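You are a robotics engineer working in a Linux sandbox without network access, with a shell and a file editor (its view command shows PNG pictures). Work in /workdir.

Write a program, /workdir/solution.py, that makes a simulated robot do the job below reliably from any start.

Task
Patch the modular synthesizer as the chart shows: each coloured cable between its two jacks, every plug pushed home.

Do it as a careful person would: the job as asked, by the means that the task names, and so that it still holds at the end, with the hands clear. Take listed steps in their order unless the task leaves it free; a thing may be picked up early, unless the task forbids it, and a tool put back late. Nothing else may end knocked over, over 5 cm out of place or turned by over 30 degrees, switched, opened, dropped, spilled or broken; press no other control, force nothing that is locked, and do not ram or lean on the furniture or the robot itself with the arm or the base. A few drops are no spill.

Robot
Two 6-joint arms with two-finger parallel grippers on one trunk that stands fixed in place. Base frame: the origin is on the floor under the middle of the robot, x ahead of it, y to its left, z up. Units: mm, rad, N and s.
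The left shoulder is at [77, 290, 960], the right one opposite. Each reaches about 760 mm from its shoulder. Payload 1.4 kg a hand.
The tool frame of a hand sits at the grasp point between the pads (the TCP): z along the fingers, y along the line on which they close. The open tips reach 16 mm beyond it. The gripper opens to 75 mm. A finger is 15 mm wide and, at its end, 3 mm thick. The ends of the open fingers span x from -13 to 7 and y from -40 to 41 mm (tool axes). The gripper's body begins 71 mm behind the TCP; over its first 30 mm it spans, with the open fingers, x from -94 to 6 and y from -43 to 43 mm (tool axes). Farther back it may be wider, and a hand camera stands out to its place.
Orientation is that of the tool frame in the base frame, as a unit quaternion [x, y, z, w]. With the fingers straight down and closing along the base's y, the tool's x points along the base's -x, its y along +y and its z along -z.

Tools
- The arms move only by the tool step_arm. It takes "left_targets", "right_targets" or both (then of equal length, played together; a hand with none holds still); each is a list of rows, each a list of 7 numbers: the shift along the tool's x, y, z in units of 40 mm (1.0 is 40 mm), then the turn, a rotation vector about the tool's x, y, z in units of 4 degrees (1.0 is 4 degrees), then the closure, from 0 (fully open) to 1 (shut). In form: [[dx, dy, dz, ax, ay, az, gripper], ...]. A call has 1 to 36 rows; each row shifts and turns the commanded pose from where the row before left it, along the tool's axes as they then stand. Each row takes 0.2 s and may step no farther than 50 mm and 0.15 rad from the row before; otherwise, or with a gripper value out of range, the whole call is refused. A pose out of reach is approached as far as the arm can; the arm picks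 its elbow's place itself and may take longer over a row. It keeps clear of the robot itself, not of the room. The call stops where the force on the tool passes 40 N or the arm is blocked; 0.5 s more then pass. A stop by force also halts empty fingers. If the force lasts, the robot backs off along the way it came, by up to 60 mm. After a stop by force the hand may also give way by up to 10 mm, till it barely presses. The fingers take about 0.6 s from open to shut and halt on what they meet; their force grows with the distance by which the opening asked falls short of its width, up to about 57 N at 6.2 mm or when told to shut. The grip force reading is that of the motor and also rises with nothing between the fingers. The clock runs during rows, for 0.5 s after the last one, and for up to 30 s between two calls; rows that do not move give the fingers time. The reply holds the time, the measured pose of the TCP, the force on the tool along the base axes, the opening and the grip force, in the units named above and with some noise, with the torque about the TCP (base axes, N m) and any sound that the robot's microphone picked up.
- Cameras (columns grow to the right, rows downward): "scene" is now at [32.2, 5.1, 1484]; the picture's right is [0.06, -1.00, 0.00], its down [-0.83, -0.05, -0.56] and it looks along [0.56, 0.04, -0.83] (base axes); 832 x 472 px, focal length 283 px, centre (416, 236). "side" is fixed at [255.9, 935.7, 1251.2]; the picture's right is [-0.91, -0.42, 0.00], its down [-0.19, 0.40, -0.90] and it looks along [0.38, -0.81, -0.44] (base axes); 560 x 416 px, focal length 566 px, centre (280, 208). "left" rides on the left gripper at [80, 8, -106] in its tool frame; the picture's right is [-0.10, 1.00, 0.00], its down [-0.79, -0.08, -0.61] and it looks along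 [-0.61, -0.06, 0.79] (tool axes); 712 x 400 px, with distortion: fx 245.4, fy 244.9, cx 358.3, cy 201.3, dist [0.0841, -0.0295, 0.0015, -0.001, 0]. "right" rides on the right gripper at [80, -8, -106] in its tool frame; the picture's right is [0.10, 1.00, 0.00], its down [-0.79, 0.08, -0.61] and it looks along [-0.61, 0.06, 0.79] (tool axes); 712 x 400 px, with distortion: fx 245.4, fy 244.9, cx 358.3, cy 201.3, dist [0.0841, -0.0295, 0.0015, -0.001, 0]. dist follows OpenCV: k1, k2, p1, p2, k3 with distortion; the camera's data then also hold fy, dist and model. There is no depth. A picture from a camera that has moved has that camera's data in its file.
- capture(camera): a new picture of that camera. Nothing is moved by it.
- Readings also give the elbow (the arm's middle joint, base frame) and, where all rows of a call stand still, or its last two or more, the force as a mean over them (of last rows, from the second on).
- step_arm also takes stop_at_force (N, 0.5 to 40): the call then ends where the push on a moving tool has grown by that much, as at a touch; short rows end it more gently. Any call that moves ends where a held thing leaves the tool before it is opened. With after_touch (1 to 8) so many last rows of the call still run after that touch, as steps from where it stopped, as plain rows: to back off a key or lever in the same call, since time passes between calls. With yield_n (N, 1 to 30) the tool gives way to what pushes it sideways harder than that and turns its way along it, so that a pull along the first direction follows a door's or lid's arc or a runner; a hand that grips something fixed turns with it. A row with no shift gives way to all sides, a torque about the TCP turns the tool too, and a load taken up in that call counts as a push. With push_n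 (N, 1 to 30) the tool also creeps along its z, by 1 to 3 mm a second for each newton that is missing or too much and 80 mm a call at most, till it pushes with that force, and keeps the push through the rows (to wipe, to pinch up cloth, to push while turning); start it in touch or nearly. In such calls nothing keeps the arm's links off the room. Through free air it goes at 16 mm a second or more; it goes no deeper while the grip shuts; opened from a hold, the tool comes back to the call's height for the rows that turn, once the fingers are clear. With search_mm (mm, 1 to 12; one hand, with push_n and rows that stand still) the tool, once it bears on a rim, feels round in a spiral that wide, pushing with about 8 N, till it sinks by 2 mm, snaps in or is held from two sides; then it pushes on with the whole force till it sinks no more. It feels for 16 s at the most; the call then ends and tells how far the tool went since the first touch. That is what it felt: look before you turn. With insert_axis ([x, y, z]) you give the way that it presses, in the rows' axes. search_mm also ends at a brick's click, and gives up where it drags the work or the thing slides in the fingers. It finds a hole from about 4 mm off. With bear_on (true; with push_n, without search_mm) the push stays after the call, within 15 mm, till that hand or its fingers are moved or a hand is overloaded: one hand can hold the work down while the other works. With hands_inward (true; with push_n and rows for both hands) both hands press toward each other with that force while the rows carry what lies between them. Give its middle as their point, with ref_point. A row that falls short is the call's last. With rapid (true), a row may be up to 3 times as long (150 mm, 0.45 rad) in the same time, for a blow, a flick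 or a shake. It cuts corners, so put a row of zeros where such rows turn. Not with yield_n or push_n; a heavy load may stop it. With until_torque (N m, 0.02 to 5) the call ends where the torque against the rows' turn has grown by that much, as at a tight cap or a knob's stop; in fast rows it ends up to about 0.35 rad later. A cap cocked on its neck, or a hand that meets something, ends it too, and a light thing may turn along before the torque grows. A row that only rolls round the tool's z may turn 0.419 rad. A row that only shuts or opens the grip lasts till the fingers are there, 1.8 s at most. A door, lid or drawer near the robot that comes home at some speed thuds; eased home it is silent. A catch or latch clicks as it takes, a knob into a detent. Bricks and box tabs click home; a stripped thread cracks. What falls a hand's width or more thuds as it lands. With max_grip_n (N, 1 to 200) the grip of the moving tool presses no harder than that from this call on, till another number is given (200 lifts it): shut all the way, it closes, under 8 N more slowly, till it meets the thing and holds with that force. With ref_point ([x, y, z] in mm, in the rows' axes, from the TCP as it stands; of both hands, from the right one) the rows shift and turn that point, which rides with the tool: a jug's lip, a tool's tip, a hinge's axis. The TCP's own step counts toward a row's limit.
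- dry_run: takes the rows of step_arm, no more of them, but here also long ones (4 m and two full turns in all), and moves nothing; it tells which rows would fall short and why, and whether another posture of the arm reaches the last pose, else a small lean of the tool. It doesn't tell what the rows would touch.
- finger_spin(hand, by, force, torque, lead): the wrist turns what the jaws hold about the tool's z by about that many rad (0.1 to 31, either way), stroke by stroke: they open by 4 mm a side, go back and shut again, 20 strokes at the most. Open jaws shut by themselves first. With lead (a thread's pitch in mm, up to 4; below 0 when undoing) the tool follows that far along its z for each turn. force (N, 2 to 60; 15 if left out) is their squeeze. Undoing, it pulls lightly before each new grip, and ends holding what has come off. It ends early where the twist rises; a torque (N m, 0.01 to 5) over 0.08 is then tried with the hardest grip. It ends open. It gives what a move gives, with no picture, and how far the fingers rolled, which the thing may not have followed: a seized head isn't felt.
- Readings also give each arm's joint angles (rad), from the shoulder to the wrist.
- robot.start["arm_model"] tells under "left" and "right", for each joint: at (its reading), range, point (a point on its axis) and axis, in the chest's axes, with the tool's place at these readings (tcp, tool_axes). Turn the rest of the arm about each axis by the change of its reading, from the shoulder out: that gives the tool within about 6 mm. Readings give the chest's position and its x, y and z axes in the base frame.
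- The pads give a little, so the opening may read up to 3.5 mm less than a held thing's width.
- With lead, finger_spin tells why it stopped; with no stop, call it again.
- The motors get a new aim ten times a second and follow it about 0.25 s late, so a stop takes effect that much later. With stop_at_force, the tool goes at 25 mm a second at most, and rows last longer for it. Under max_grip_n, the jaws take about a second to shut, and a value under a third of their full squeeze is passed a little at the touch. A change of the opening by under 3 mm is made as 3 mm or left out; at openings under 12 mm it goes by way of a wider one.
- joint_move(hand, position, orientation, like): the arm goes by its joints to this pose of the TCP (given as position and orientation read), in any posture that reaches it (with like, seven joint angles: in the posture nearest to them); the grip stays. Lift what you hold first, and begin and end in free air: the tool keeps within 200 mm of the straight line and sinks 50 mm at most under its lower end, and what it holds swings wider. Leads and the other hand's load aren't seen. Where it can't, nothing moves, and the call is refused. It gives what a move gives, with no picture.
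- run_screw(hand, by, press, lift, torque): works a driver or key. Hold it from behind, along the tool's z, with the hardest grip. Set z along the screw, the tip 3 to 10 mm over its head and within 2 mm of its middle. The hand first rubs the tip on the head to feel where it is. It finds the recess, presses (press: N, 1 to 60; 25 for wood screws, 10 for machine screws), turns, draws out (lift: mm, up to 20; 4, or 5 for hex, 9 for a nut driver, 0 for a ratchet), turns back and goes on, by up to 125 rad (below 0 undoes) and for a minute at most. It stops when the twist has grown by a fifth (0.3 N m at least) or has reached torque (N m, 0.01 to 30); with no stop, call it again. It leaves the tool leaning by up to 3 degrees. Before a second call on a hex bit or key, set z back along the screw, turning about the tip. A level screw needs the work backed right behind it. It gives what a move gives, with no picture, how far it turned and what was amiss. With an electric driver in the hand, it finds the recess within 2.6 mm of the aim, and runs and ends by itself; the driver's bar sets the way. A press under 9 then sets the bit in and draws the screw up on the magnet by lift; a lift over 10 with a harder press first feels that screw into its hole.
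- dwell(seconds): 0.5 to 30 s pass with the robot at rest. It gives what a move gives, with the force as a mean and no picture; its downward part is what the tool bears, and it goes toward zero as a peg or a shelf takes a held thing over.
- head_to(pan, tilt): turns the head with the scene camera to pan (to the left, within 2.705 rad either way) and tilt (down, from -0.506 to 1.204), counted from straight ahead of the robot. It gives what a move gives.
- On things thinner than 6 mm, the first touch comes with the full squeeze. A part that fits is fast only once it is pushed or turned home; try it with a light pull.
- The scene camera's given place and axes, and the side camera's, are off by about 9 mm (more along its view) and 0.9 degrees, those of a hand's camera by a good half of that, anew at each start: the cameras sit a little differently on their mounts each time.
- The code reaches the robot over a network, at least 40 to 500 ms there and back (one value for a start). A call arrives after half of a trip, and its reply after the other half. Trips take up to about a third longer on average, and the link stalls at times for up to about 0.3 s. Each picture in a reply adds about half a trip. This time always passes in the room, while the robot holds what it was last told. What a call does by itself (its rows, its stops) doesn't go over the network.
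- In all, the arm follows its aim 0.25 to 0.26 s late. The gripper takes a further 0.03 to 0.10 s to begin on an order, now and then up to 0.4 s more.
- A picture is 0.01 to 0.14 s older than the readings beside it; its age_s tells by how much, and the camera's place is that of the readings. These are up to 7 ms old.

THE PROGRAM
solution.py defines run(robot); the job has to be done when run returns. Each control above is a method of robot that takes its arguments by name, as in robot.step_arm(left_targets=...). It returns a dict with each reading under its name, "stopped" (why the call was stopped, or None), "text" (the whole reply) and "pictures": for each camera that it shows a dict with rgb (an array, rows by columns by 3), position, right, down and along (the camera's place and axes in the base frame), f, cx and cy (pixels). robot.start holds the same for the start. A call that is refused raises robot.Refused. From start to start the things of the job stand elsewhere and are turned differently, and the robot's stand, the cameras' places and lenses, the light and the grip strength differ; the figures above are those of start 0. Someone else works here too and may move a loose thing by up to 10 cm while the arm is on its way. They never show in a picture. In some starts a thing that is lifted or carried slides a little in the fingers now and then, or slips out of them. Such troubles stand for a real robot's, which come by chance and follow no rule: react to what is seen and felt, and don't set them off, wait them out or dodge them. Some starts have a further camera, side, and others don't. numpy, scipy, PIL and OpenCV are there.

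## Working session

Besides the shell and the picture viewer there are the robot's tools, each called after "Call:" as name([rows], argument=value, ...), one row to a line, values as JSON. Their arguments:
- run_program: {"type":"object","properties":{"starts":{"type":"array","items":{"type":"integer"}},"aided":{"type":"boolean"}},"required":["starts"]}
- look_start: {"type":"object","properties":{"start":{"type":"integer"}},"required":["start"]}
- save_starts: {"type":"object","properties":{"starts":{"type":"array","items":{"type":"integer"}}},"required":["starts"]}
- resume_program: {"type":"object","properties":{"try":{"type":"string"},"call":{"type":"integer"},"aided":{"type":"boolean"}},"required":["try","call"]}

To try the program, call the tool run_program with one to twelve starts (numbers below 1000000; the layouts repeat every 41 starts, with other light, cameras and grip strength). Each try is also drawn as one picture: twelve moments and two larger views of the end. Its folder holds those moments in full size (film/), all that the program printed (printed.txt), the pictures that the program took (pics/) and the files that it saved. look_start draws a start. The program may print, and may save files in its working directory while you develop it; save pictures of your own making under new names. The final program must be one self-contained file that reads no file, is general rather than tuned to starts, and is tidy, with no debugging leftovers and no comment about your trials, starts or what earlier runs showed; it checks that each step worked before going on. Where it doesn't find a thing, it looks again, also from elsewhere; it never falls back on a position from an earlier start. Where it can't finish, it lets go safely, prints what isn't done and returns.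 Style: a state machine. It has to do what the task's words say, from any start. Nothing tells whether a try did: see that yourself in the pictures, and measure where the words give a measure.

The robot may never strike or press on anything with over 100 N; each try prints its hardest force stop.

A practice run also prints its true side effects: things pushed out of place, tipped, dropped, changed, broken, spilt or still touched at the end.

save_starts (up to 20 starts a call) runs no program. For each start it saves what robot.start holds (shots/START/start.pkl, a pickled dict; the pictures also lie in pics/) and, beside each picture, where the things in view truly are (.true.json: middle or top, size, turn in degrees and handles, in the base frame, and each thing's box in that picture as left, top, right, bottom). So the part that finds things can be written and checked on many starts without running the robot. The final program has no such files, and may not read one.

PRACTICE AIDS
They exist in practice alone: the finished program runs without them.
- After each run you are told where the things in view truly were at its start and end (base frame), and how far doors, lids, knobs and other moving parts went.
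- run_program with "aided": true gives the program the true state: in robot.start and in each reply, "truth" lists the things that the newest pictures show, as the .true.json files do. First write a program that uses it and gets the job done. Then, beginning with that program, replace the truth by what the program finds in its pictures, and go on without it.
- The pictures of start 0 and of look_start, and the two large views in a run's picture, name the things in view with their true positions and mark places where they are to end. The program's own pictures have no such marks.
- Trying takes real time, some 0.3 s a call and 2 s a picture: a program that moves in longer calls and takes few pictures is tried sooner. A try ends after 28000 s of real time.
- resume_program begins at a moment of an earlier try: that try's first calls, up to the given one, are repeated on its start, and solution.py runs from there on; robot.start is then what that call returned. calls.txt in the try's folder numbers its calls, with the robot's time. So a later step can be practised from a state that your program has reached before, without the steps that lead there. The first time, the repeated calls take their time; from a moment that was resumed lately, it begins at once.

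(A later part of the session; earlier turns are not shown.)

Call:
resume_program(try="runs/015_start3", call=36, aided=true)

```text
start 3: the program ran to its end; ended at 281 s after 119 calls; force stops 0; side effects: none; picture: runs/016_start3/film.png
truly, at the start (base frame, mm): yellow synth cable middle [476.0, -87.0, 751.0]; yellow mini plug middle [367.0, -61.0, 754.0], turned -94.0 degrees; yellow mini plug middle [364.0, -97.0, 754.0], turned -94.0 degrees; red synth cable middle [471.0, -157.0, 751.0]; red mini plug middle [361.0, -131.0, 754.0], turned -94.0 degrees; red mini plug middle [359.0, -167.0, 754.0], turned -94.0 degrees; blue synth cable middle [461.0, -297.0, 751.0]; blue mini plug middle [351.0, -271.0, 754.0], turned -94.0 degrees; blue mini plug middle [349.0, -307.0, 754.0], turned -94.0 degrees; green synth cable middle [481.0, -18.0, 751.0]; green mini plug middle [372.0, 8.0, 754.0], turned -94.0 degrees; green mini plug middle [369.0, -27.0, 754.0], turned -94.0 degrees; purple synth cable middle [466.0, -227.0, 751.0]; purple mini plug middle [356.0, -201.0, 754.0], turned -94.0 degrees; purple mini plug middle [354.0, -237.0, 754.0], turned -94.0 degrees; modular gain knob middle [499.0, 143.0, 796.0], turned to 218.0 degrees (shut 0.0, open 270.0)
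truly, at the end (base frame, mm): yellow synth cable middle [476.0, -87.0, 751.0]; yellow mini plug middle [367.0, -61.0, 754.0], turned -94.0 degrees; yellow mini plug middle [364.0, -97.0, 754.0], turned -94.0 degrees; red synth cable middle [471.0, -157.0, 751.0]; red mini plug middle [362.0, -131.0, 754.0], turned -94.0 degrees; red mini plug middle [359.0, -167.0, 754.0], turned -94.0 degrees; blue synth cable middle [461.0, -297.0, 751.0]; blue mini plug middle [351.0, -271.0, 754.0], turned -94.0 degrees; blue mini plug middle [349.0, -307.0, 754.0], turned -94.0 degrees; green synth cable middle [544.0, 427.0, 790.0]; green mini plug middle [486.0, 364.0, 793.0], turned 19.0 degrees; green mini plug middle [460.0, 397.0, 793.0], turned -25.0 degrees; purple synth cable middle [466.0, -227.0, 751.0]; purple mini plug middle [356.0, -201.0, 754.0], turned -94.0 degrees; purple mini plug middle [354.0, -237.0, 754.0], turned -94.0 degrees; modular tempo knob middle [509.0, 407.0, 796.0], turned to 70.0 degrees (shut 0.0, open 270.0)
truly, parts that move: modular gain knob turns from 0 (shut) to 270 (open) degrees: 218 at the start, 218 to 218 on the way, 218 at the end; modular tempo knob turns from 0 (shut) to 270 (open) degrees: 70 at the start, 70 to 70 on the way, 70 at the end; modular decay knob turns from 0 (shut) to 270 (open) degrees: 181 at the start, 181 to 181 on the way, 181 at the end; modular cutoff knob turns from 0 (shut) to 270 (open) degrees: 144 at the start, 144 to 144 on the way, 144 at the end; modular tune knob turns from 0 (shut) to 270 (open) degrees: 107 at the start, 107 to 107 on the way, 107 at the end
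0 t235 w106] 14 [-0.91  1.45  0.11] [0.13 0.06 0.25] 0.3132345974445343 [-0.05  0.59 -7.07] [ 2.19  0.01 -0.  ]
[131 t235 w107]    truth-est [11.17 -3.62  0.6 ] in plug frame [-11.29  -3.22  -0.63] [-2.38 -2.27]
[132 t239 w108]      lag ('l', [0.5, 0.9, -0.5], [0.4, 0.1, -0.1], [-0.9, -0.5, 0.8])
[133 t240 w109]      lag ('l', [-0.4, 1.1, -1.4], [0.4, 0.3, 0.1], [0.7, 0.5, 0.2])
[134 t241 w110]      lag ('l', [-0.6, 0.5, -2.1], [0.4, 0.2, -0.2], [1.4, 0.4, 0.3])
[135 t242 w111]      lag ('l', [-1.1, 0.8, -2.6], [0.5, 0.3, -0.1], [1.7, -0.1, -1.2])
[136 t244 w112]      lag ('l', [-0.5, 0.6, -2.4], [0.5, 0.2, -0.2], [-0.1, -0.4, -0.4])
[136 t244 w112] 0.46088489476322236
[137 t244 w113] 11 [-0.41  0.05 -0.3 ] [-0.12 -0.06  0.14] 0.35684847831726074 [-0.01  0.31 -7.19] [ 2.75  0.03 -0.  ]
[138 t244 w114]    truth-est [10.71 -4.28  0.39] in plug frame [-10.87  -3.86  -0.45] [-2.53 -2.26]
[139 t246 w115]      lag ('l', [-0.4, 0.5, -1.9], [0.5, 0.1, -0.1], [0.4, -0.8, 0.1])
[140 t247 w116]      lag ('l', [-0.1, 1.1, -1.4], [0.5, 0.1, -0.1], [-2.2, -0.3, -0.4])
[141 t249 w117]      lag ('l', [0.2, 1.3, -1.0], [0.5, 0.1, -0.1], [0.3, 0.7, 0.1])
[142 t250 w118]      lag ('l', [0.4, 1.4, -0.7], [0.5, 0.1, -0.1], [2.4, -0.7, 1.1])
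[142 t250 w118] 0.6211214203326252
[142 t250 w118] ===== push
[142 t250 w118] root [ 0.27  0.31 17.5 ] axis [-0.    0.01 -1.  ] [ 2.4 -0.7  1.1] 8.4
   #143 step_arm {'push_n': 20, 'search_mm': 4, 'insert_axis': [0.4211059309197768, -0.01723204927309142, 0.9068477553713403]} ['the left tool went since the first touch: [0.4, -0.5, -0.3]']
[143 t268 w133]      lag ('l', [-0.4, 1.3, -6.0], [1.5, -1.0, 0.3], [-0.4, 0.5, 8.7])
[143 t268 w133] root [ 0.02  0.52 12.31] axis [ 0.02  0.03 -1.  ] [-0.4  0.5  8.7] 8.3
[145 t268 w134]    truth-est [11.49 -4.59  1.97] in plug frame [-11.66  -4.19  -1.87] [-0.56 -2.66]
[146 t271 w136]      lag ('l', [-0.8, 0.2, -1.4], [-0.2, 0.2, 0.2], [-1.3, -1.0, 2.1])
[148 t271 w137] [(array([489.58, 353.6 , 793.  ]), array([ 0.33, -0.95, -0.  ])), (array([455.35, 387.03, 793.  ]), array([-0.42, -0.91, -0.  ]))]
[149 t274 w138]      lag ('l', [-2.1, 1.6, -6.2], [-0.5, 0.8, 0.2], [-0.2, 0.7, -2.1])
[152 t274 w140] [(array([489.58, 353.6 , 793.  ]), array([ 0.33, -0.95, -0.  ])), (array([455.35, 387.03, 793.  ]), array([-0.42, -0.91, -0.  ]))]
[152 t274 w140] ===== stop
[153 t280 w141]      lag ('l', [1.2, 2.9, -1.3], [-1.1, 0.5, -1.0], [-0.4, -0.2, -1.8]) ('r', [-0.6, -0.8, 3.7], [-0.2, -1.4, -0.7], [-1.4, 0.9, -0.7])
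```

```bash
cd /workdir && ls runs | tail -5 && cat runs/016_start3/printed.txt | head -200
```

```text
012_start3
013_start3
014_start3
015_start3
016_start3
[36 t0 w0] ===== look_for_plug
[37 t94 w0]      lag ('r', [0.1, -0.8, 2.0], [0.5, -0.1, 0.3], [-4.0, -3.0, -0.1])
[38 t94 w1] [(array([360.57,  11.3 , 754.  ]), 1.0), (array([357.92, -24.61, 754.  ]), 1.0)]
[38 t94 w1]    truth-est [ 0.46 -2.53  0.  ] in plug frame [ 0.   -2.5  -0.61] [0.01 0.54]
[38 t94 w1] ===== pick
[39 t97 w2]      lag ('r', [3.8, -0.6, 0.6], [-0.0, -0.9, 0.3], [0.2, 0.0, 1.0])
[40 t97 w3] [362.76  12.76 754.  ] 1.0
[40 t97 w3]    truth-est [-1.74 -3.99 -0.  ] in plug frame [-0.   -4.08  1.51] [0.   0.71]
[41 t100 w3]      lag ('r', [-3.8, -0.6, -3.8], [-0.6, 1.2, 0.3], [1.9, 2.6, -1.1])
[42 t101 w3]      lag ('r', [-1.8, 0.4, -0.8], [0.0, 0.6, 0.0], [-1.0, -1.4, -0.2])
[43 t103 w4]      lag ('r', [-1.8, 1.2, 0.9], [0.0, 0.6, 0.0], [-0.4, 0.3, 0.1])
[44 t104 w4]      lag ('r', [-1.7, 1.7, 1.2], [0.1, 0.6, -0.1], [0.4, 0.3, 0.4])
[45 t105 w4]      lag ('r', [-2.6, 0.3, 0.3], [-0.0, 0.6, -0.1], [1.3, 1.5, -0.1])
[45 t105 w4] 1.587787475312396
   #46 step_arm {'stop_at_force': 6} ["stopped in row 6 (right hand): the force on the tool changed by as much as was asked; the commanded pose now lies on the row's line, as far along as the tool got"]
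[46 t107 w5]      lag ('r', [-3.0, 0.6, 0.0], [-0.0, 0.5, -0.1], [-0.1, 0.9, 5.0])
[46 t107 w5] [-1.19 -1.17  2.94] [348.32  12.28 750.31]
[47 t109 w5]      lag ('r', [-2.2, 0.1, 0.4], [0.1, 0.4, -0.2], [0.5, 1.5, 2.4])
[47 t109 w5] gap 2.0 [-0.42 -1.62  3.31]
[48 t109 w6]    truth-est [-0.57  0.    0.52] in plug frame [ 0.52 -0.03  0.57] [ 1.04 -0.13]
[49 t111 w7]      lag ('r', [-0.6, 1.8, -2.7], [0.4, -0.4, -0.5], [0.5, -0.2, -1.4])
[49 t111 w7] gap 2.0
[50 t111 w8]    truth-est [-1.09 -0.49 -0.79] in plug frame [-0.78 -0.57  1.06] [1.43 0.43]
[50 t111 w8] ===== present
[51 t116 w10]      lag ('r', [-0.8, -2.2, -3.2], [-0.6, 1.0, -1.0], [0.8, -0.7, 1.1]) ('l', [-5.0, -1.4, 0.4], [0.7, -0.4, -0.3], [-2.3, 0.3, 0.3])
[51 t116 w10] gap 2.0
[52 t118 w11]      lag ('l', [-7.8, -2.2, 4.0], [-0.1, -0.4, -1.4], [-2.6, 1.2, 1.1])
[52 t118 w11] ===== take
[53 t118 w12] 0.9809169769287109 [3.48 0.09 2.92] [-0.   1.8  0. ]
[54 t118 w12]    truth-est [ 0.24  1.55 -2.36] in plug frame [-2.82  0.16 -0.01] [-1.14  5.64]
[55 t122 w13]      lag ('l', [-4.3, 0.3, -0.1], [0.6, -0.1, -0.2], [-3.1, 1.8, 1.2])
[56 t123 w14]      lag ('l', [-3.1, 0.4, 0.9], [0.5, -0.1, -0.0], [-4.1, 1.9, -0.2])
[57 t124 w15]      lag ('l', [-3.1, 0.1, 1.0], [0.3, 0.0, -0.3], [-3.8, 2.6, 0.7])
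[57 t124 w15] 0.4928802637028656
[58 t126 w17]      lag ('l', [-2.9, 0.2, -0.1], [0.6, 0.1, -0.1], [-2.4, 1.7, 1.9])
[58 t126 w17] gaps 8.8 2.0 [-2.4  1.7  1.9] [ 1.  -1.9  1.2]
[59 t128 w18]      lag ('r', [0.2, -2.5, -2.9], [-0.5, 0.3, -0.9], [2.0, 0.3, 0.0])
[60 t130 w19]      lag ('r', [1.9, 0.9, -1.2], [0.3, -0.3, -0.7], [1.0, 2.2, -1.5])
[60 t130 w19] gaps 8.8 17.9
[61 t130 w20] 0.45302268862724304 [-0.03 -1.92 -4.4 ] [-2.4 -0.  -0. ]
[63 t130 w21]    truth-est [ 3.49 -1.51 -0.09] in plug frame [-3.77 -0.23  0.47] [6.86 1.  ]
[64 t134 w24]      lag ('l', [-1.3, -4.5, 3.2], [-1.5, -0.5, -0.2], [-1.9, 1.8, 0.0])
[64 t134 w24] ===== pick
[65 t139 w27]      lag ('r', [-0.7, 1.9, 1.1], [0.7, -0.2, 0.3], [-3.8, -3.0, -0.2])
[66 t139 w28] [365.67 -22.84 754.  ] 0.9999235272407532
[66 t139 w28]    truth-est [ 3.26 -4.23  0.28] in plug frame [ 0.28 -5.22  1.11] [ -8.96 -17.86]
[67 t143 w31]      lag ('r', [-4.1, -1.9, -2.6], [-0.3, 1.1, -0.5], [2.3, 2.6, -1.6])
[68 t144 w32]      lag ('r', [-2.7, -1.4, 0.6], [0.1, 0.5, -0.3], [-1.4, -1.5, 0.3])
[69 t146 w33]      lag ('r', [-3.4, -1.4, 1.0], [0.1, 0.5, -0.3], [-1.4, -1.2, 1.0])
[70 t147 w33]      lag ('r', [-3.1, -0.7, -0.1], [0.1, 0.5, -0.3], [-1.5, -1.4, 1.2])
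[70 t147 w33] 0.9277890854623794
   #71 step_arm {'stop_at_force': 6} ["stopped in row 5 (right hand): the force on the tool changed by as much as was asked; the commanded pose now lies on the row's line, as far along as the tool got"]
[71 t149 w35]      lag ('r', [-1.8, -0.6, 0.1], [0.0, 0.4, -0.3], [-0.6, 0.3, 4.8])
[71 t149 w35] [1.38 0.58 3.23] [358.44 -32.21 750.61]
[72 t151 w36]      lag ('r', [-0.2, 0.2, 1.0], [0.2, -0.1, -0.3], [-2.6, -0.9, 1.2])
[72 t151 w36] gap 8.5 [3.   1.42 3.97]
[73 t151 w37]    truth-est [ 3.91 -1.84  1.7 ] in plug frame [ 1.7  -4.18 -1.12] [-10.03 -17.63]
[74 t153 w38]      lag ('r', [-0.3, 0.6, -2.4], [-0.0, -0.1, -0.5], [-0.8, 0.2, -2.6])
[74 t153 w38] gap 8.5
[75 t153 w39]    truth-est [ 1.94 -3.37  0.31] in plug frame [ 0.3  -3.67  1.29] [ -9.07 -17.19]
[75 t153 w39] ===== carry
[76 t156 w41]      lag ('l', [-0.7, -3.8, 0.1], [-1.0, -0.5, 0.5], [-0.4, -1.2, -0.3]) ('r', [-1.2, -4.5, -1.5], [-0.8, 0.7, -1.2], [-2.1, -1.7, 0.3])
[78 t156 w42] ===== aim
[79 t160 w44]      lag ('l', [-3.0, -2.0, 3.4], [-1.0, -0.3, 0.4], [0.0, -0.2, 1.2])
[80 t161 w45]      lag ('l', [-3.2, -2.0, 0.6], [-0.7, 0.1, 0.4], [-2.2, 0.5, 0.2])
[81 t162 w45]      lag ('l', [-1.6, -2.8, 1.2], [-0.8, -0.3, 0.3], [-3.0, -0.3, -0.4])
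[82 t163 w46]      lag ('l', [-0.6, -2.7, 1.2], [-0.8, -0.3, 0.3], [-0.7, 0.5, -0.2])
[83 t164 w47]      lag ('l', [-0.1, -3.3, 1.3], [-0.8, -0.3, 0.2], [1.8, -0.5, 0.6])
[83 t164 w47] 1.1250416457886276
[84 t164 w48] 20 [ 0.09  0.26 -0.1 ] [ 0.03 -0.06  0.08] 0.3098260462284088 [-0.05 -0.81 -4.8 ] [-0.04  0.01  0.  ]
[85 t164 w49]    truth-est [ 3.47 -3.42  1.95] in plug frame [-3.59 -3.34 -1.87] [ 0.64 -0.06]
[86 t168 w50]      lag ('l', [-0.0, -4.5, 3.0], [-0.9, -0.3, -0.2], [-0.2, 0.4, 1.5])
[87 t169 w51]      lag ('l', [0.5, -5.1, 2.7], [-0.7, -0.2, 0.0], [-0.5, -0.1, 1.8])
[88 t170 w52]      lag ('l', [-1.1, -4.4, 1.2], [-0.6, -0.1, 0.4], [0.2, 0.8, 1.4])
[89 t171 w53]      lag ('l', [-2.0, -4.5, 0.7], [-0.7, -0.1, 0.3], [-0.1, -1.0, -0.9])
[90 t173 w54]      lag ('l', [-1.3, -4.3, 0.9], [-0.8, -0.3, 0.5], [-2.7, -0.3, -0.4])
[90 t173 w54] 0.35912488881937193
[91 t173 w55] 18 [-0.2  -0.43 -0.22] [-0.05 -0.03 -0.13] 0.2807105481624603 [-0.05 -0.73 -4.76] [-0.25 -0.01 -0.  ]
[92 t173 w56]    truth-est [ 3.37 -3.53  1.27] in plug frame [-3.48 -3.44 -1.19] [0.66 0.01]
[93 t175 w57]      lag ('l', [-0.3, -3.7, 1.5], [-0.8, -0.3, 0.5], [-3.3, -0.6, -0.1])
[94 t176 w58]      lag ('l', [-0.2, -3.4, 1.5], [-0.7, -0.2, 0.3], [0.4, 0.0, 0.6])
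[95 t178 w58]      lag ('l', [0.0, -3.2, 1.5], [-0.7, -0.2, 0.3], [-1.3, -0.2, 0.6])
[96 t179 w59]      lag ('l', [-1.2, -2.9, 0.7], [-0.7, -0.1, 0.3], [1.6, -0.5, 1.1])
[96 t179 w59] 1.4190275203838574
[96 t179 w59] ===== push
[96 t179 w59] root [-1.08  0.04 16.26] axis [ 0.   -0.02 -1.  ] [ 1.6 -0.5  1.1] 8.8
   #97 step_arm {'push_n': 20, 'search_mm': 4, 'insert_axis': [0.4172251726221517, -0.006268036360320601, 0.9087815287793877]} ['the left tool went since the first touch: [-0.1, 0.2, -0.4]']
[97 t197 w73]      lag ('l', [-1.5, -0.8, -4.9], [-3.2, -2.4, -0.7], [-2.0, -0.4, 11.1])
[97 t197 w73] root [-0.64  1.28 10.9 ] axis [ 0.04 -0.06 -1.  ] [-2.  -0.4 11.1] 8.8
[99 t197 w74]    truth-est [ 4.42 -4.94  3.19] in plug frame [-4.79 -4.88 -2.7 ] [ 3.52 -0.62]
[100 t199 w75]      lag ('l', [-5.6, 6.0, -5.0], [1.5, 1.5, 0.3], [-2.1, -0.5, 0.6])
[102 t199 w77] [(array([396.39, 227.05, 797.53]), array([-0.6 , -0.54, -0.59])), (array([410.95, 111.18, 912.93]), array([ 0.45, -0.62, -0.64]))]
[103 t203 w78]      lag ('l', [-4.0, 4.0, -5.5], [2.3, 1.8, -0.1], [0.1, 0.6, -0.7])
[106 t203 w80] [(array([391.86, 228.17, 793.15]), array([-0.74, -0.62, -0.26])), (array([410.95, 111.18, 912.93]), array([ 0.45, -0.62, -0.64]))]
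[106 t203 w80] ===== present
[107 t207 w82]      lag ('r', [-2.5, -2.5, -1.4], [-0.9, -0.1, 0.6], [-2.3, -3.7, 0.2]) ('l', [-1.9, 2.6, -3.5], [2.8, 1.9, 0.7], [-0.6, -0.5, 0.6])
[107 t207 w82] gap 8.3
[108 t210 w82]      lag ('l', [-4.1, 2.2, -4.7], [1.4, 1.4, 0.1], [0.2, 0.3, 1.5])
[108 t210 w82] ===== take
[109 t210 w83] 0.9771140217781067 [1.75 0.1  1.14] [-0.07 -4.84 -0.  ]
[110 t210 w84]    truth-est [ 8.52 -0.26 -0.52] in plug frame [-1.63 -8.32 -1.06] [-11.66 -33.88]
[111 t213 w85]      lag ('l', [-6.7, 1.5, -5.2], [1.1, 1.9, -0.4], [-1.0, 0.5, 0.3])
[112 t214 w86]      lag ('l', [-6.5, 2.4, -7.1], [1.5, 2.3, 0.2], [1.2, 0.9, -1.0])
[113 t215 w87]      lag ('l', [-6.2, 2.7, -8.6], [1.7, 1.8, 0.1], [-2.6, 1.5, -1.9])
[114 t216 w88]      lag ('l', [-6.0, 2.9, -9.8], [2.1, 1.7, 0.2], [-1.7, 2.1, -3.5])
[115 t218 w89]      lag ('l', [-5.3, 4.9, -10.6], [2.8, 2.2, 0.8], [0.1, 1.9, -1.0])
[115 t218 w89] 2.617001355446371
   #116 step_arm {} ['stopped in row 1 (right hand): the held thing left the tool; the commanded pose is now the measured one']
[116 t219 w90]      lag ('l', [-2.7, 4.7, -9.9], [2.7, 1.6, 0.8], [2.1, 0.4, 1.0])
[116 t219 w90] gaps 8.4 0.0 [2.1 0.4 1. ] [-1.3 -0.4  0.5]
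[117 t220 w91]      lag ('r', [0.6, -2.2, 0.7], [-0.4, -0.3, 0.2], [0.7, -1.3, 0.4])
[118 t222 w92]      lag ('r', [4.4, -2.0, 2.0], [-0.2, -0.8, -1.2], [3.0, 2.3, -1.2])
[118 t222 w92] gaps 8.4 18.1
[119 t222 w93] 0.40687480568885803 [-0.07 -1.43 -6.81] [-1.22  0.01  0.  ]
[121 t222 w95]    truth-est [15.81 -3.09  0.16] in plug frame [-16.09   0.72  -0.46] [-26.03   7.02]
[121 t222 w95] ===== carry
[122 t227 w97]      lag ('l', [-5.8, 4.3, 1.9], [2.2, 1.1, 1.0], [-2.4, -0.6, -1.0]) ('r', [2.9, -3.2, 4.4], [-0.0, -1.4, -0.7], [-2.1, -2.6, -0.3])
[124 t227 w99] ===== aim
[125 t230 w101]      lag ('l', [-10.1, 6.5, 1.3], [2.1, 1.9, 1.0], [0.3, 0.9, 1.1])
[126 t231 w102]      lag ('l', [-2.1, 2.2, 0.1], [1.0, 0.7, 0.2], [-3.2, -0.7, -0.4])
[127 t233 w103]      lag ('l', [-1.0, 2.8, -0.1], [0.9, 0.2, 0.0], [-0.3, 0.2, 0.6])
[128 t234 w104]      lag ('l', [-0.8, 3.7, -0.1], [0.9, 0.2, 0.0], [-0.3, 0.3, -0.2])
[129 t235 w105]      lag ('l', [-1.6, 3.0, -0.8], [0.8, 0.3, -0.1], [1.4, 0.8, 0.8])
[129 t235 w105] 1.0285808753920767
[130 t235 w106] 14 [-0.91  1.45  0.11] [0.13 0.06 0.25] 0.3132345974445343 [-0.05  0.59 -7.07] [ 2.19  0.01 -0.  ]
[131 t235 w107]    truth-est [11.17 -3.62  0.6 ] in plug frame [-11.29  -3.22  -0.63] [-2.38 -2.27]
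[132 t239 w108]      lag ('l', [0.5, 0.9, -0.5], [0.4, 0.1, -0.1], [-0.9, -0.5, 0.8])
[133 t240 w109]      lag ('l', [-0.4, 1.1, -1.4], [0.4, 0.3, 0.1], [0.7, 0.5, 0.2])
[134 t241 w110]      lag ('l', [-0.6, 0.5, -2.1], [0.4, 0.2, -0.2], [1.4, 0.4, 0.3])
[135 t242 w111]      lag ('l', [-1.1, 0.8, -2.6], [0.5, 0.3, -0.1], [1.7, -0.1, -1.2])
[136 t244 w112]      lag ('l', [-0.5, 0.6, -2.4], [0.5, 0.2, -0.2], [-0.1, -0.4, -0.4])
[136 t244 w112] 0.46088489476322236
[137 t244 w113] 11 [-0.41  0.05 -0.3 ] [-0.12 -0.06  0.14] 0.35684847831726074 [-0.01  0.31 -7.19] [ 2.75  0.03 -0.  ]
[138 t244 w114]    truth-est [10.71 -4.28  0.39] in plug frame [-10.87  -3.86  -0.45] [-2.53 -2.26]
[139 t246 w115]      lag ('l', [-0.4, 0.5, -1.9], [0.5, 0.1, -0.1], [0.4, -0.8, 0.1])
[140 t247 w116]      lag ('l', [-0.1, 1.1, -1.4], [0.5, 0.1, -0.1], [-2.2, -0.3, -0.4])
[141 t249 w117]      lag ('l', [0.2, 1.3, -1.0], [0.5, 0.1, -0.1], [0.3, 0.7, 0.1])
[142 t250 w118]      lag ('l', [0.4, 1.4, -0.7], [0.5, 0.1, -0.1], [2.4, -0.7, 1.1])
[142 t250 w118] 0.6211214203326252
[142 t250 w118] ===== push
[142 t250 w118] root [ 0.27  0.31 17.5 ] axis [-0.    0.01 -1.  ] [ 2.4 -0.7  1.1] 8.4
   #143 step_arm {'push_n': 20, 'search_mm': 4, 'insert_axis': [0.4211059309197768, -0.01723204927309142, 0.9068477553713403]} ['the left tool went since the first touch: [0.4, -0.5, -0.3]']
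[143 t268 w133]      lag ('l', [-0.4, 1.3, -6.0], [1.5, -1.0, 0.3], [-0.4, 0.5, 8.7])
[143 t268 w133] root [ 0.02  0.52 12.31] axis [ 0.02  0.03 -1.  ] [-0.4  0.5  8.7] 8.3
[145 t268 w134]    truth-est [11.49 -4.59  1.97] in plug frame [-11.66  -4.19  -1.87] [-0.56 -2.66]
[146 t271 w136]      lag ('l', [-0.8, 0.2, -1.4], [-0.2, 0.2, 0.2], [-1.3, -1.0, 2.1])
[148 t271 w137] [(array([489.58, 353.6 , 793.  ]), array([ 0.33, -0.95, -0.  ])), (array([455.35, 387.03, 793.  ]), array([-0.42, -0.91, -0.  ]))]
[149 t274 w138]      lag ('l', [-2.1, 1.6, -6.2], [-0.5, 0.8, 0.2], [-0.2, 0.7, -2.1])
[152 t274 w140] [(array([489.58, 353.6 , 793.  ]), array([ 0.33, -0.95, -0.  ])), (array([455.35, 387.03, 793.  ]), array([-0.42, -0.91, -0.  ]))]
[152 t274 w140] ===== stop
[153 t280 w141]      lag ('l', [1.2, 2.9, -1.3], [-1.1, 0.5, -1.0], [-0.4, -0.2, -1.8]) ('r', [-0.6, -0.8, 3.7], [-0.2, -1.4, -0.7], [-1.4, 0.9, -0.7])
```

```bash
cd /workdir && cat src/a_head.py src/c_arm.py
```

```text
import copy

import cv2
import numpy as np
from scipy.optimize import least_squares
from scipy.spatial.transform import Rotation

# ---------------------------------------------------------------- geometry

UP = np.array([0.0, 0.0, 1.0])


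def turn(vector):
    """The rotation matrix of a rotation vector (rad)."""
    return cv2.Rodrigues(np.asarray(vector, float))[0]


def turn_vector(matrix):
    return Rotation.from_matrix(matrix).as_rotvec()


def about_x(degrees):
    return turn([np.radians(degrees), 0, 0])


def about_y(degrees):
    return turn([0, np.radians(degrees), 0])


def about_z(degrees):
    return turn([0, 0, np.radians(degrees)])


def unit(vector):
    vector = np.asarray(vector, float)
    return vector / np.maximum(np.linalg.norm(vector, axis=-1, keepdims=True), 1e-9)


def norm(vector):
    return float(np.linalg.norm(vector))


def heading(vector):
    return float(np.degrees(np.arctan2(vector[1], vector[0])))


def wrap(degrees):
    return (degrees + 180.0) % 360.0 - 180.0


class Pose:
    """A frame: its origin p and its axes, the columns of R."""

    def __init__(self, p=(0, 0, 0), R=None):
        self.p = np.array(p, float)
        self.R = np.eye(3) if R is None else np.array(R, float)

    def __matmul__(self, other):
        return Pose(self.R @ other.p + self.p, self.R @ other.R)

    def __call__(self, points):
        return np.asarray(points, float) @ self.R.T + self.p

    def inv(self):
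        return Pose(-self.R.T @ self.p, self.R.T)

    def shifted(self, shift):
        return Pose(self.p + shift, self.R)

    def nudged(self, twist):
        """Shifted by twist[:3] and turned about its own origin by twist[3:]."""
        return Pose(self.p + twist[:3], turn(twist[3:]) @ self.R)

    def minus(self, other):
        """The twist that nudges other onto this pose."""
        return np.r_[self.p - other.p, turn_vector(self.R @ other.R.T)]


def hand_axes(yaw, forward, sideways=0.0):
    """Tool axes with the fingers down, then leaned forward and sideways and turned by yaw (degrees)."""
    return about_z(yaw) @ about_x(sideways) @ about_y(-forward) @ np.diag([-1.0, 1.0, -1.0])


class View:
    """A picture and the camera that took it."""

    def __init__(self, picture):
        self.rgb = np.ascontiguousarray(picture["rgb"], np.uint8)
        self.height, self.width = self.rgb.shape[:2]
        self.focal = np.array([picture["f"], picture.get("fy", picture["f"])], float)
        self.centre = np.array([picture["cx"], picture["cy"]], float)
        self.dist = np.array(picture.get("dist", np.zeros(5)), float)
        u, _, vt = np.linalg.svd(np.column_stack([picture[k] for k in ("right", "down", "along")]))
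        self.pose = Pose(picture["position"], u @ vt)

    def at(self, pose):
        """The same picture with the camera taken to be at this pose."""
        other = copy.copy(self)
        other.pose = pose
        return other

    def _distort(self, x, y):
        k1, k2, p1, p2, k3 = self.dist
        r2 = np.minimum(x * x + y * y, 3.2)
        radial = 1 + r2 * (k1 + r2 * (k2 + r2 * k3))
        return (x * radial + 2 * p1 * x * y + p2 * (r2 + 2 * x * x),
                y * radial + p1 * (r2 + 2 * y * y) + 2 * p2 * x * y)

    def project(self, points):
        local = (np.asarray(points, float) - self.pose.p) @ self.pose.R
        depth = np.maximum(local[..., 2], 1.0)
        pixels = np.stack(self._distort(local[..., 0] / depth, local[..., 1] / depth), -1)
        return np.where(local[..., 2:] > 1.0, pixels * self.focal + self.centre, -1e4)

    def rays(self, pixels):
        seen = (np.asarray(pixels, float) - self.centre) / self.focal
        x, y = seen[..., 0], seen[..., 1]
        for _ in range(6):
            dx, dy = self._distort(x, y)
            x, y = x + (seen[..., 0] - dx), y + (seen[..., 1] - dy)
        return unit(np.stack([x, y, np.ones_like(x)], -1)) @ self.pose.R.T

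    def on_level(self, pixels, z):
        """Where the rays through these pixels meet the level plane at height z."""
        rays = self.rays(pixels)
        reach = (z - self.pose.p[2]) / np.minimum(rays[..., 2], -1e-3)
        return self.pose.p + rays * reach[..., None]

    def shows(self, pixels, margin=0):
        u, v = pixels[..., 0], pixels[..., 1]
        return (u >= margin) & (v >= margin) & (u < self.width - margin) & (v < self.height - margin)

    def sample(self, points, image=None):
        """The picture (or an image of its size) at a two-dimensional grid of points."""
        pixels = self.project(points).astype(np.float32)
        return cv2.remap(self.rgb if image is None else image, pixels[..., 0], pixels[..., 1], cv2.INTER_LINEAR)


# ---------------------------------------------------------------- arms

class Kinematics:
    """The six turning joints of one arm: swivel, shoulder, elbow, wrist pitch, wrist yaw and roll."""

    def __init__(self, model, chest):
        self.used = [i for i, axis in enumerate(model["axis"]) if norm(axis) > 0.5]
        self.home = np.array(model["at"], float)[self.used]
        self.limits = np.array(model["range"], float)[self.used]
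        self.points = np.array(model["point"], float)[self.used] + chest
        self.axes = unit(np.array(model["axis"], float)[self.used])
        u, _, vt = np.linalg.svd(np.array(model["tool_axes"], float).T)
        self.tool = Pose(np.array(model["tcp"]) + chest, u @ vt)
        # The arm is laid out straight ahead with its fingers down; solve() counts from there.
        self.ahead = np.array([0.0, *self.home[1:4], np.pi / 2, 0.0])
        fingers = self.chain(self.ahead)[0].R[:, 2]
        self.ahead[3] += np.arctan2(fingers[0], -fingers[2])
        tool, points, axes = self.chain(self.ahead)
        wrist = points[4] + axes[4] * ((points[5] - points[4]) @ axes[4])
        self.wrist = tool.inv()(wrist)
        self.signs = np.sign([axes[0, 2], 1, 1, 1, axes[4, 0], axes[5, 2]])
        corners = [complex(p[0] - points[0, 0], -p[2]) for p in (*points[1:4], wrist)]
        self.shoulder, self.links = corners[0], np.diff(corners)
        self.limits[2, 0] = np.angle(self.links[0] / self.links[1]) + self.ahead[2] + 0.3

    def chain(self, joints):
        """The tool's pose, and each joint's point and axis."""
        R, p = np.eye(3), np.zeros(3)
        points, axes = np.empty((6, 3)), np.empty((6, 3))
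        for i in range(6):
            points[i], axes[i] = R @ self.points[i] + p, R @ self.axes[i]
            step = turn(axes[i] * (joints[i] - self.home[i]))
            R, p = step @ R, step @ (p - points[i]) + points[i]
        return Pose(p, R) @ self.tool, points, axes

    def forward(self, joints):
        return self.chain(joints)[0]

    def solve(self, goal):
        """The joint angles for a tool pose; spare() tells whether the arm can take them."""
        wrist = goal(self.wrist) - [*self.points[0, :2], 0]
        swivel = np.arctan2(wrist[1], wrist[0])
        R = turn([0, 0, -swivel]) @ goal.R
        yaw, pitch, roll = np.arcsin(R[1, 2]), np.arctan2(-R[0, 2], -R[2, 2]), np.arctan2(-R[1, 0], R[1, 1])
        span = complex(np.hypot(*wrist[:2]), -wrist[2]) - self.links[2] * np.exp(1j * pitch) - self.shoulder
        upper, fore = np.abs(self.links[:2])
        cosine = (abs(span) ** 2 - upper ** 2 - fore ** 2) / (2 * upper * fore)
        bend = np.arccos(np.clip(cosine, -1, 1)) - max(cosine - 1, 0)
        shoulder = np.angle(span / (upper + fore * np.exp(1j * bend)) / self.links[0])
        elbow = bend - np.angle(self.links[1] / self.links[0])
        return self.ahead + self.signs * [swivel, shoulder, elbow, pitch - shoulder - elbow, yaw, roll]

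    def spare(self, joints):
        """How far (rad) the joints are from the nearest limit; below 0 they are beyond it."""
        return float(min((joints - self.limits[:, 0]).min(), (self.limits[:, 1] - joints).min()))

    def droop(self, joints):
        """The turn that the hand's weight adds, unread, in the wrist's gears."""
        tool, points, axes = self.chain(joints)
        levers = np.sum(np.cross(tool([-40, 0, -100]) - points, -UP) * axes, axis=1)
        return np.array([0, 0, 0, 0.0055, 0.004, 0]) * np.tanh(levers / 15)


SIDES = ("left", "right")


class Calibration:
    """A Kalman filter over what the readings miss: the errors of both arms and the panel's place."""

    OFFSETS, PLAY, GAINS, MOUNT, SHIFT, LEAN = (slice(i, i + n) for i, n in
                                                ((0, 6), (6, 6), (12, 6), (18, 6), (24, 3), (27, 2)))
    ARM_SPREAD = np.r_[np.radians([1, 1, 1, 2.7, 2.7, 2.7]), 0.0012, 0.0012, 0.0012, 0.003, 0.003, 0.004,
                       0.002, 0.006, 0.006, 0.004, 0.005, 0.002, 5, 5, 5, np.radians([0.6, 0.6, 0.6]),
                       3.5, 3.5, 3.5, np.radians([0.7, 0.7])]
    PANEL_SPREAD = np.array([15, 15, 0, 0, 0, np.radians(2)])
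    PARTS = {"left": np.arange(0, 29), "right": np.arange(29, 58), "panel": np.arange(58, 64)}

    def __init__(self, arms):
        self.arms = arms
        self.state, self.covariance = np.zeros(64), np.eye(64)
        self.panel_guess = None
        self.sightings = []

    def errors(self, side, state=None):
        return (self.state if state is None else state)[self.PARTS[side]] * self.ARM_SPREAD

    def foot(self, side, errors):
        """How the whole arm is displaced, given that the tool's place is read about right in its home posture."""
        kinematics, lean = self.arms[side].kinematics, turn([*errors[self.LEAN], 0])
        at_home = kinematics.forward(kinematics.home + errors[self.OFFSETS])
        return Pose(kinematics.tool.p + errors[self.SHIFT] - lean @ at_home.p, lean)

    def slips(self, side, errors, joints):
        return errors[self.OFFSETS] + errors[self.PLAY] + errors[self.GAINS] * (joints - self.arms[side].kinematics.home)

    def hand(self, side, joints, state=None):
        """The tool's true pose at these joint angles (readings with their droop)."""
        errors = self.errors(side, state)
        return self.foot(side, errors) @ self.arms[side].kinematics.forward(joints + self.slips(side, errors, joints))

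    def mount(self, side, state=None):
        return self.arms[side].mount.nudged(self.errors(side, state)[self.MOUNT])

    def camera(self, side, joints, state=None):
        return self.hand(side, joints, state) @ self.mount(side, state)

    def joints(self, side, pose):
        """The joint readings at which the tool truly has this pose."""
        errors, kinematics = self.errors(side), self.arms[side].kinematics
        true = kinematics.solve(self.foot(side, errors).inv() @ pose)
        return true - self.slips(side, errors, true - errors[self.OFFSETS]) - kinematics.droop(true)

    def panel(self, state=None):
        return self.panel_guess.nudged((self.state if state is None else state)[self.PARTS["panel"]] * self.PANEL_SPREAD)

    def loosen(self, indices, kept):
        self.state[indices] *= kept
        self.covariance[indices] *= kept
        self.covariance[:, indices] *= kept
        self.covariance[indices, indices] += 1 - kept ** 2

    def place_panel(self, guess):
        self.panel_guess = guess
        self.loosen(self.PARTS["panel"], 0.0)

    def moved(self, side, angle):
        self.loosen(self.PARTS[side][self.PLAY], np.exp(-angle / 0.3))

    def slopes(self, parts, function, state):
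        """The derivative of a function of the state that depends on the named parts of it."""
        value = function(state)
        slopes = np.zeros((len(value), len(state)))
        for i in np.concatenate([self.PARTS[part] for part in parts]):
            slopes[:, i] = (function(state + 0.01 * (np.arange(len(state)) == i)) - value) / 0.01
        return slopes

    def sight_panel(self, view):
        """Learns from the panel's landmarks in a hand's view. Returns how many of them were found."""
        def camera(state):
            return self.panel(state).inv() @ self.camera(view.side, view.joints, state)

        parts, expected = (view.side, "panel"), camera(self.state)
        slopes = self.slopes(parts, lambda state: camera(state).minus(expected), self.state)
        marks, pixels = track_panel(view.at(expected), slopes @ self.covariance @ slopes.T)
        if len(marks) < 6:
            return 0
        return len(marks) * self.learn(parts, lambda state: (view.at(camera(state)).project(marks) - pixels).ravel() / 0.4)

    def weigh(self, parts, misfit, anchor):
        """The state and its information after a measurement, which is taken as linear about `anchor`."""
        slopes = self.slopes(parts, misfit, anchor)
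        prior = np.linalg.inv(self.covariance)
        information = prior + slopes.T @ slopes
        return anchor - np.linalg.solve(information, slopes.T @ misfit(anchor) + prior @ (anchor - self.state)), information

    def learn(self, parts, misfit, limit=40.0):
        """Takes in a measurement, given as its misfit (in standard deviations) for a state. Tells if it was credible."""
        state = self.state
        for _ in range(3):
            state, information = self.weigh(parts, misfit, state)
        self.surprise = (state - self.state) @ np.linalg.solve(self.covariance, state - self.state)
        if self.surprise > limit:
            return False
        self.state, self.covariance = state, np.linalg.inv(information)
        self.sightings.append((parts, misfit))
        return True

    def revise(self):
        """Works through the sightings again, now that it is known where to linearise them."""
        anchor = self.state
        self.state, self.covariance = np.zeros_like(anchor), np.eye(len(anchor))
        for parts, misfit in self.sightings:
            for side in SIDES:
                self.moved(side, np.inf)
            self.state, information = self.weigh(parts, misfit, anchor)
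            self.covariance = np.linalg.inv(information)


class Arm:
    """One arm's model, its last reading and what it was last told."""

    def __init__(self, side, start):
        self.side = side
        self.kinematics = Kinematics(start["arm_model"][side], np.array(start["chest position"]))
        self.take(start)
        self.aim = self.reading
        self.mount = self.reading.inv() @ View(start["pictures"][side]).pose
        self.closure = 1.0 if self.gap < 12 else max(0.0, 1 - self.gap / 75)

    def take(self, reply):
        self.read(Pose(reply[self.side + "_position"], Rotation.from_quat(reply[self.side + "_orientation"]).as_matrix()))
        self.gap = reply[self.side + "_finger_gap"]
        self.force = np.array(reply[self.side + "_force"], float)

    def read(self, pose):
        self.reading = pose
        joints = self.kinematics.solve(pose)
        self.joints = joints + self.kinematics.droop(joints)

    def rows(self, path):
        steps = [a.inv() @ b for a, b in zip(path, path[1:])]
        return [[*map(float, step.p / 40), *map(float, np.degrees(turn_vector(step.R)) / 4), self.closure] for step in steps]

    def nearest(self, path):
        """The pose on a commanded path that is nearest to the reading."""
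        poses = [a.nudged(b.minus(a) * u) for a, b in zip(path, path[1:]) for u in np.linspace(0, 1, 11)]
        return min(poses, key=lambda pose: norm(pose.minus(self.reading) * [1, 1, 1, 50, 50, 50]))

    def resync(self):
        """After a move through free air: draws the record of the commanded pose toward where the arm came to rest."""
        miss = self.reading.minus(self.aim)
        self.aim = self.aim.nudged(miss * (0.9 if norm(miss[:3]) > 10 or norm(miss[3:]) > 0.08 else 0.2))


class Rig:
    """Moves the two arms to true poses and takes pictures from true places."""

    def __init__(self, robot):
        self.robot = robot
        self.arms = {side: Arm(side, robot.start) for side in SIDES}
        self.known = Calibration(self.arms)

    def pose(self, side):
        return self.known.hand(side, self.arms[side].joints)

    def spare(self, side, pose):
        return self.arms[side].kinematics.spare(self.known.joints(side, pose))

    def look(self, side):
        arm = self.arms[side]
        view = View(self.robot.capture(camera=side)["pictures"][side])
        arm.read(view.pose @ arm.mount.inv())
        view.side, view.joints = side, arm.joints
        return self.placed(view)

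    def placed(self, view, state=None):
        """A hand's view, set where its camera truly was as far as that is known now."""
        return view.at(self.known.camera(view.side, view.joints, state))

    def play(self, paths, rest=0, **options):
        """Sends the arms along lists of commanded poses, all of one length, and then lets them rest."""
        paths = {side: [self.arms[side].aim, *path] for side, path in paths.items()}
        paths = {side: path + path[-1:] * rest for side, path in paths.items()}
        count = len(next(iter(paths.values()))) - 1
        size = -(-count // -(-count // 36))
        for first in range(0, count, size):
            parts = {side: path[first:first + size + 1] for side, path in paths.items()}
            reply = self.robot.step_arm(**{side + "_targets": self.arms[side].rows(part) for side, part in parts.items()},
                                        **options)
            for side, arm in self.arms.items():
                before = arm.joints
                arm.take(reply)
                self.known.moved(side, np.abs(arm.joints - before).max())
                if side in parts:
                    arm.aim = arm.nearest(parts[side]) if reply["stopped"] else parts[side][-1]
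            if reply["stopped"]:
                break
        return reply

    def route(self, side, goal):
        """The way to a true pose, as a function from 0 to 1: a straight line wherever the arm can follow one."""
        kinematics, aim = self.arms[side].kinematics, self.arms[side].aim
        first, last = kinematics.solve(aim), np.clip(self.known.joints(side, goal), *(kinematics.limits + [0.02, -0.02]).T)
        end = kinematics.forward(last)

        def by_joints(u):
            return kinematics.forward(first + u * (last - first))

        def straight(u):
            return Pose(aim.p + u * (end.p - aim.p), by_joints(u).R)

        room = min(kinematics.spare(first), kinematics.spare(last), 0.04) - 0.02
        fits = all(kinematics.spare(kinematics.solve(straight(u))) > room for u in np.linspace(0.1, 0.9, 7))
        return straight if fits else by_joints

    def move(self, goals, pace=40.0, rest=0, **options):
        """Moves the given hands together to true poses, by at most `pace` mm a row."""
        routes = {side: self.route(side, goal) for side, goal in goals.items()}
        count = 1
        for route in routes.values():
            poses = [route(u) for u in np.linspace(0, 1, 9)]
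            steps = np.array([b.minus(a) for a, b in zip(poses, poses[1:])])
            count = max(count, 8 * np.linalg.norm(steps[:, :3], axis=1).max() / pace,
                        8 * np.linalg.norm(steps[:, 3:], axis=1).max() / 0.125)
        speeds = np.ones(int(np.ceil(count)))
        if pace > 10 and count > 1:
            speeds = np.r_[0.5, speeds[1:], 0.4, 0.1]
        shares = np.cumsum(speeds) / speeds.sum()
        reply = self.play({side: [route(u) for u in shares] for side, route in routes.items()}, rest, **options)
        if rest and not reply["stopped"]:
            for side in goals:
                self.arms[side].resync()
        return reply

    def settle(self, side, goal, within=0.8, tries=4):
        """Corrects for the joints' friction until the tool is at the goal's place. Returns the distance left."""
        arm = self.arms[side]
        for _ in range(tries):
            miss = goal.minus(self.pose(side))
            if norm(miss[:3]) < within or norm(miss[:3]) > 40:
                break
            twist = 0.7 * miss[3:] * min(1.0, 0.15 / norm(miss[3:])) * (norm(miss[3:]) > 0.03)
            self.play({side: [arm.aim.nudged(np.r_[0.7 * miss[:3], twist])]}, rest=1)
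        return norm(goal.p - self.pose(side).p)

    def open(self, side, gap, rest=3):
        """Sets the fingers' opening; 0 grips."""
        self.arms[side].closure = 1 - gap / 75
        if rest:
            self.play({side: []}, rest)
```

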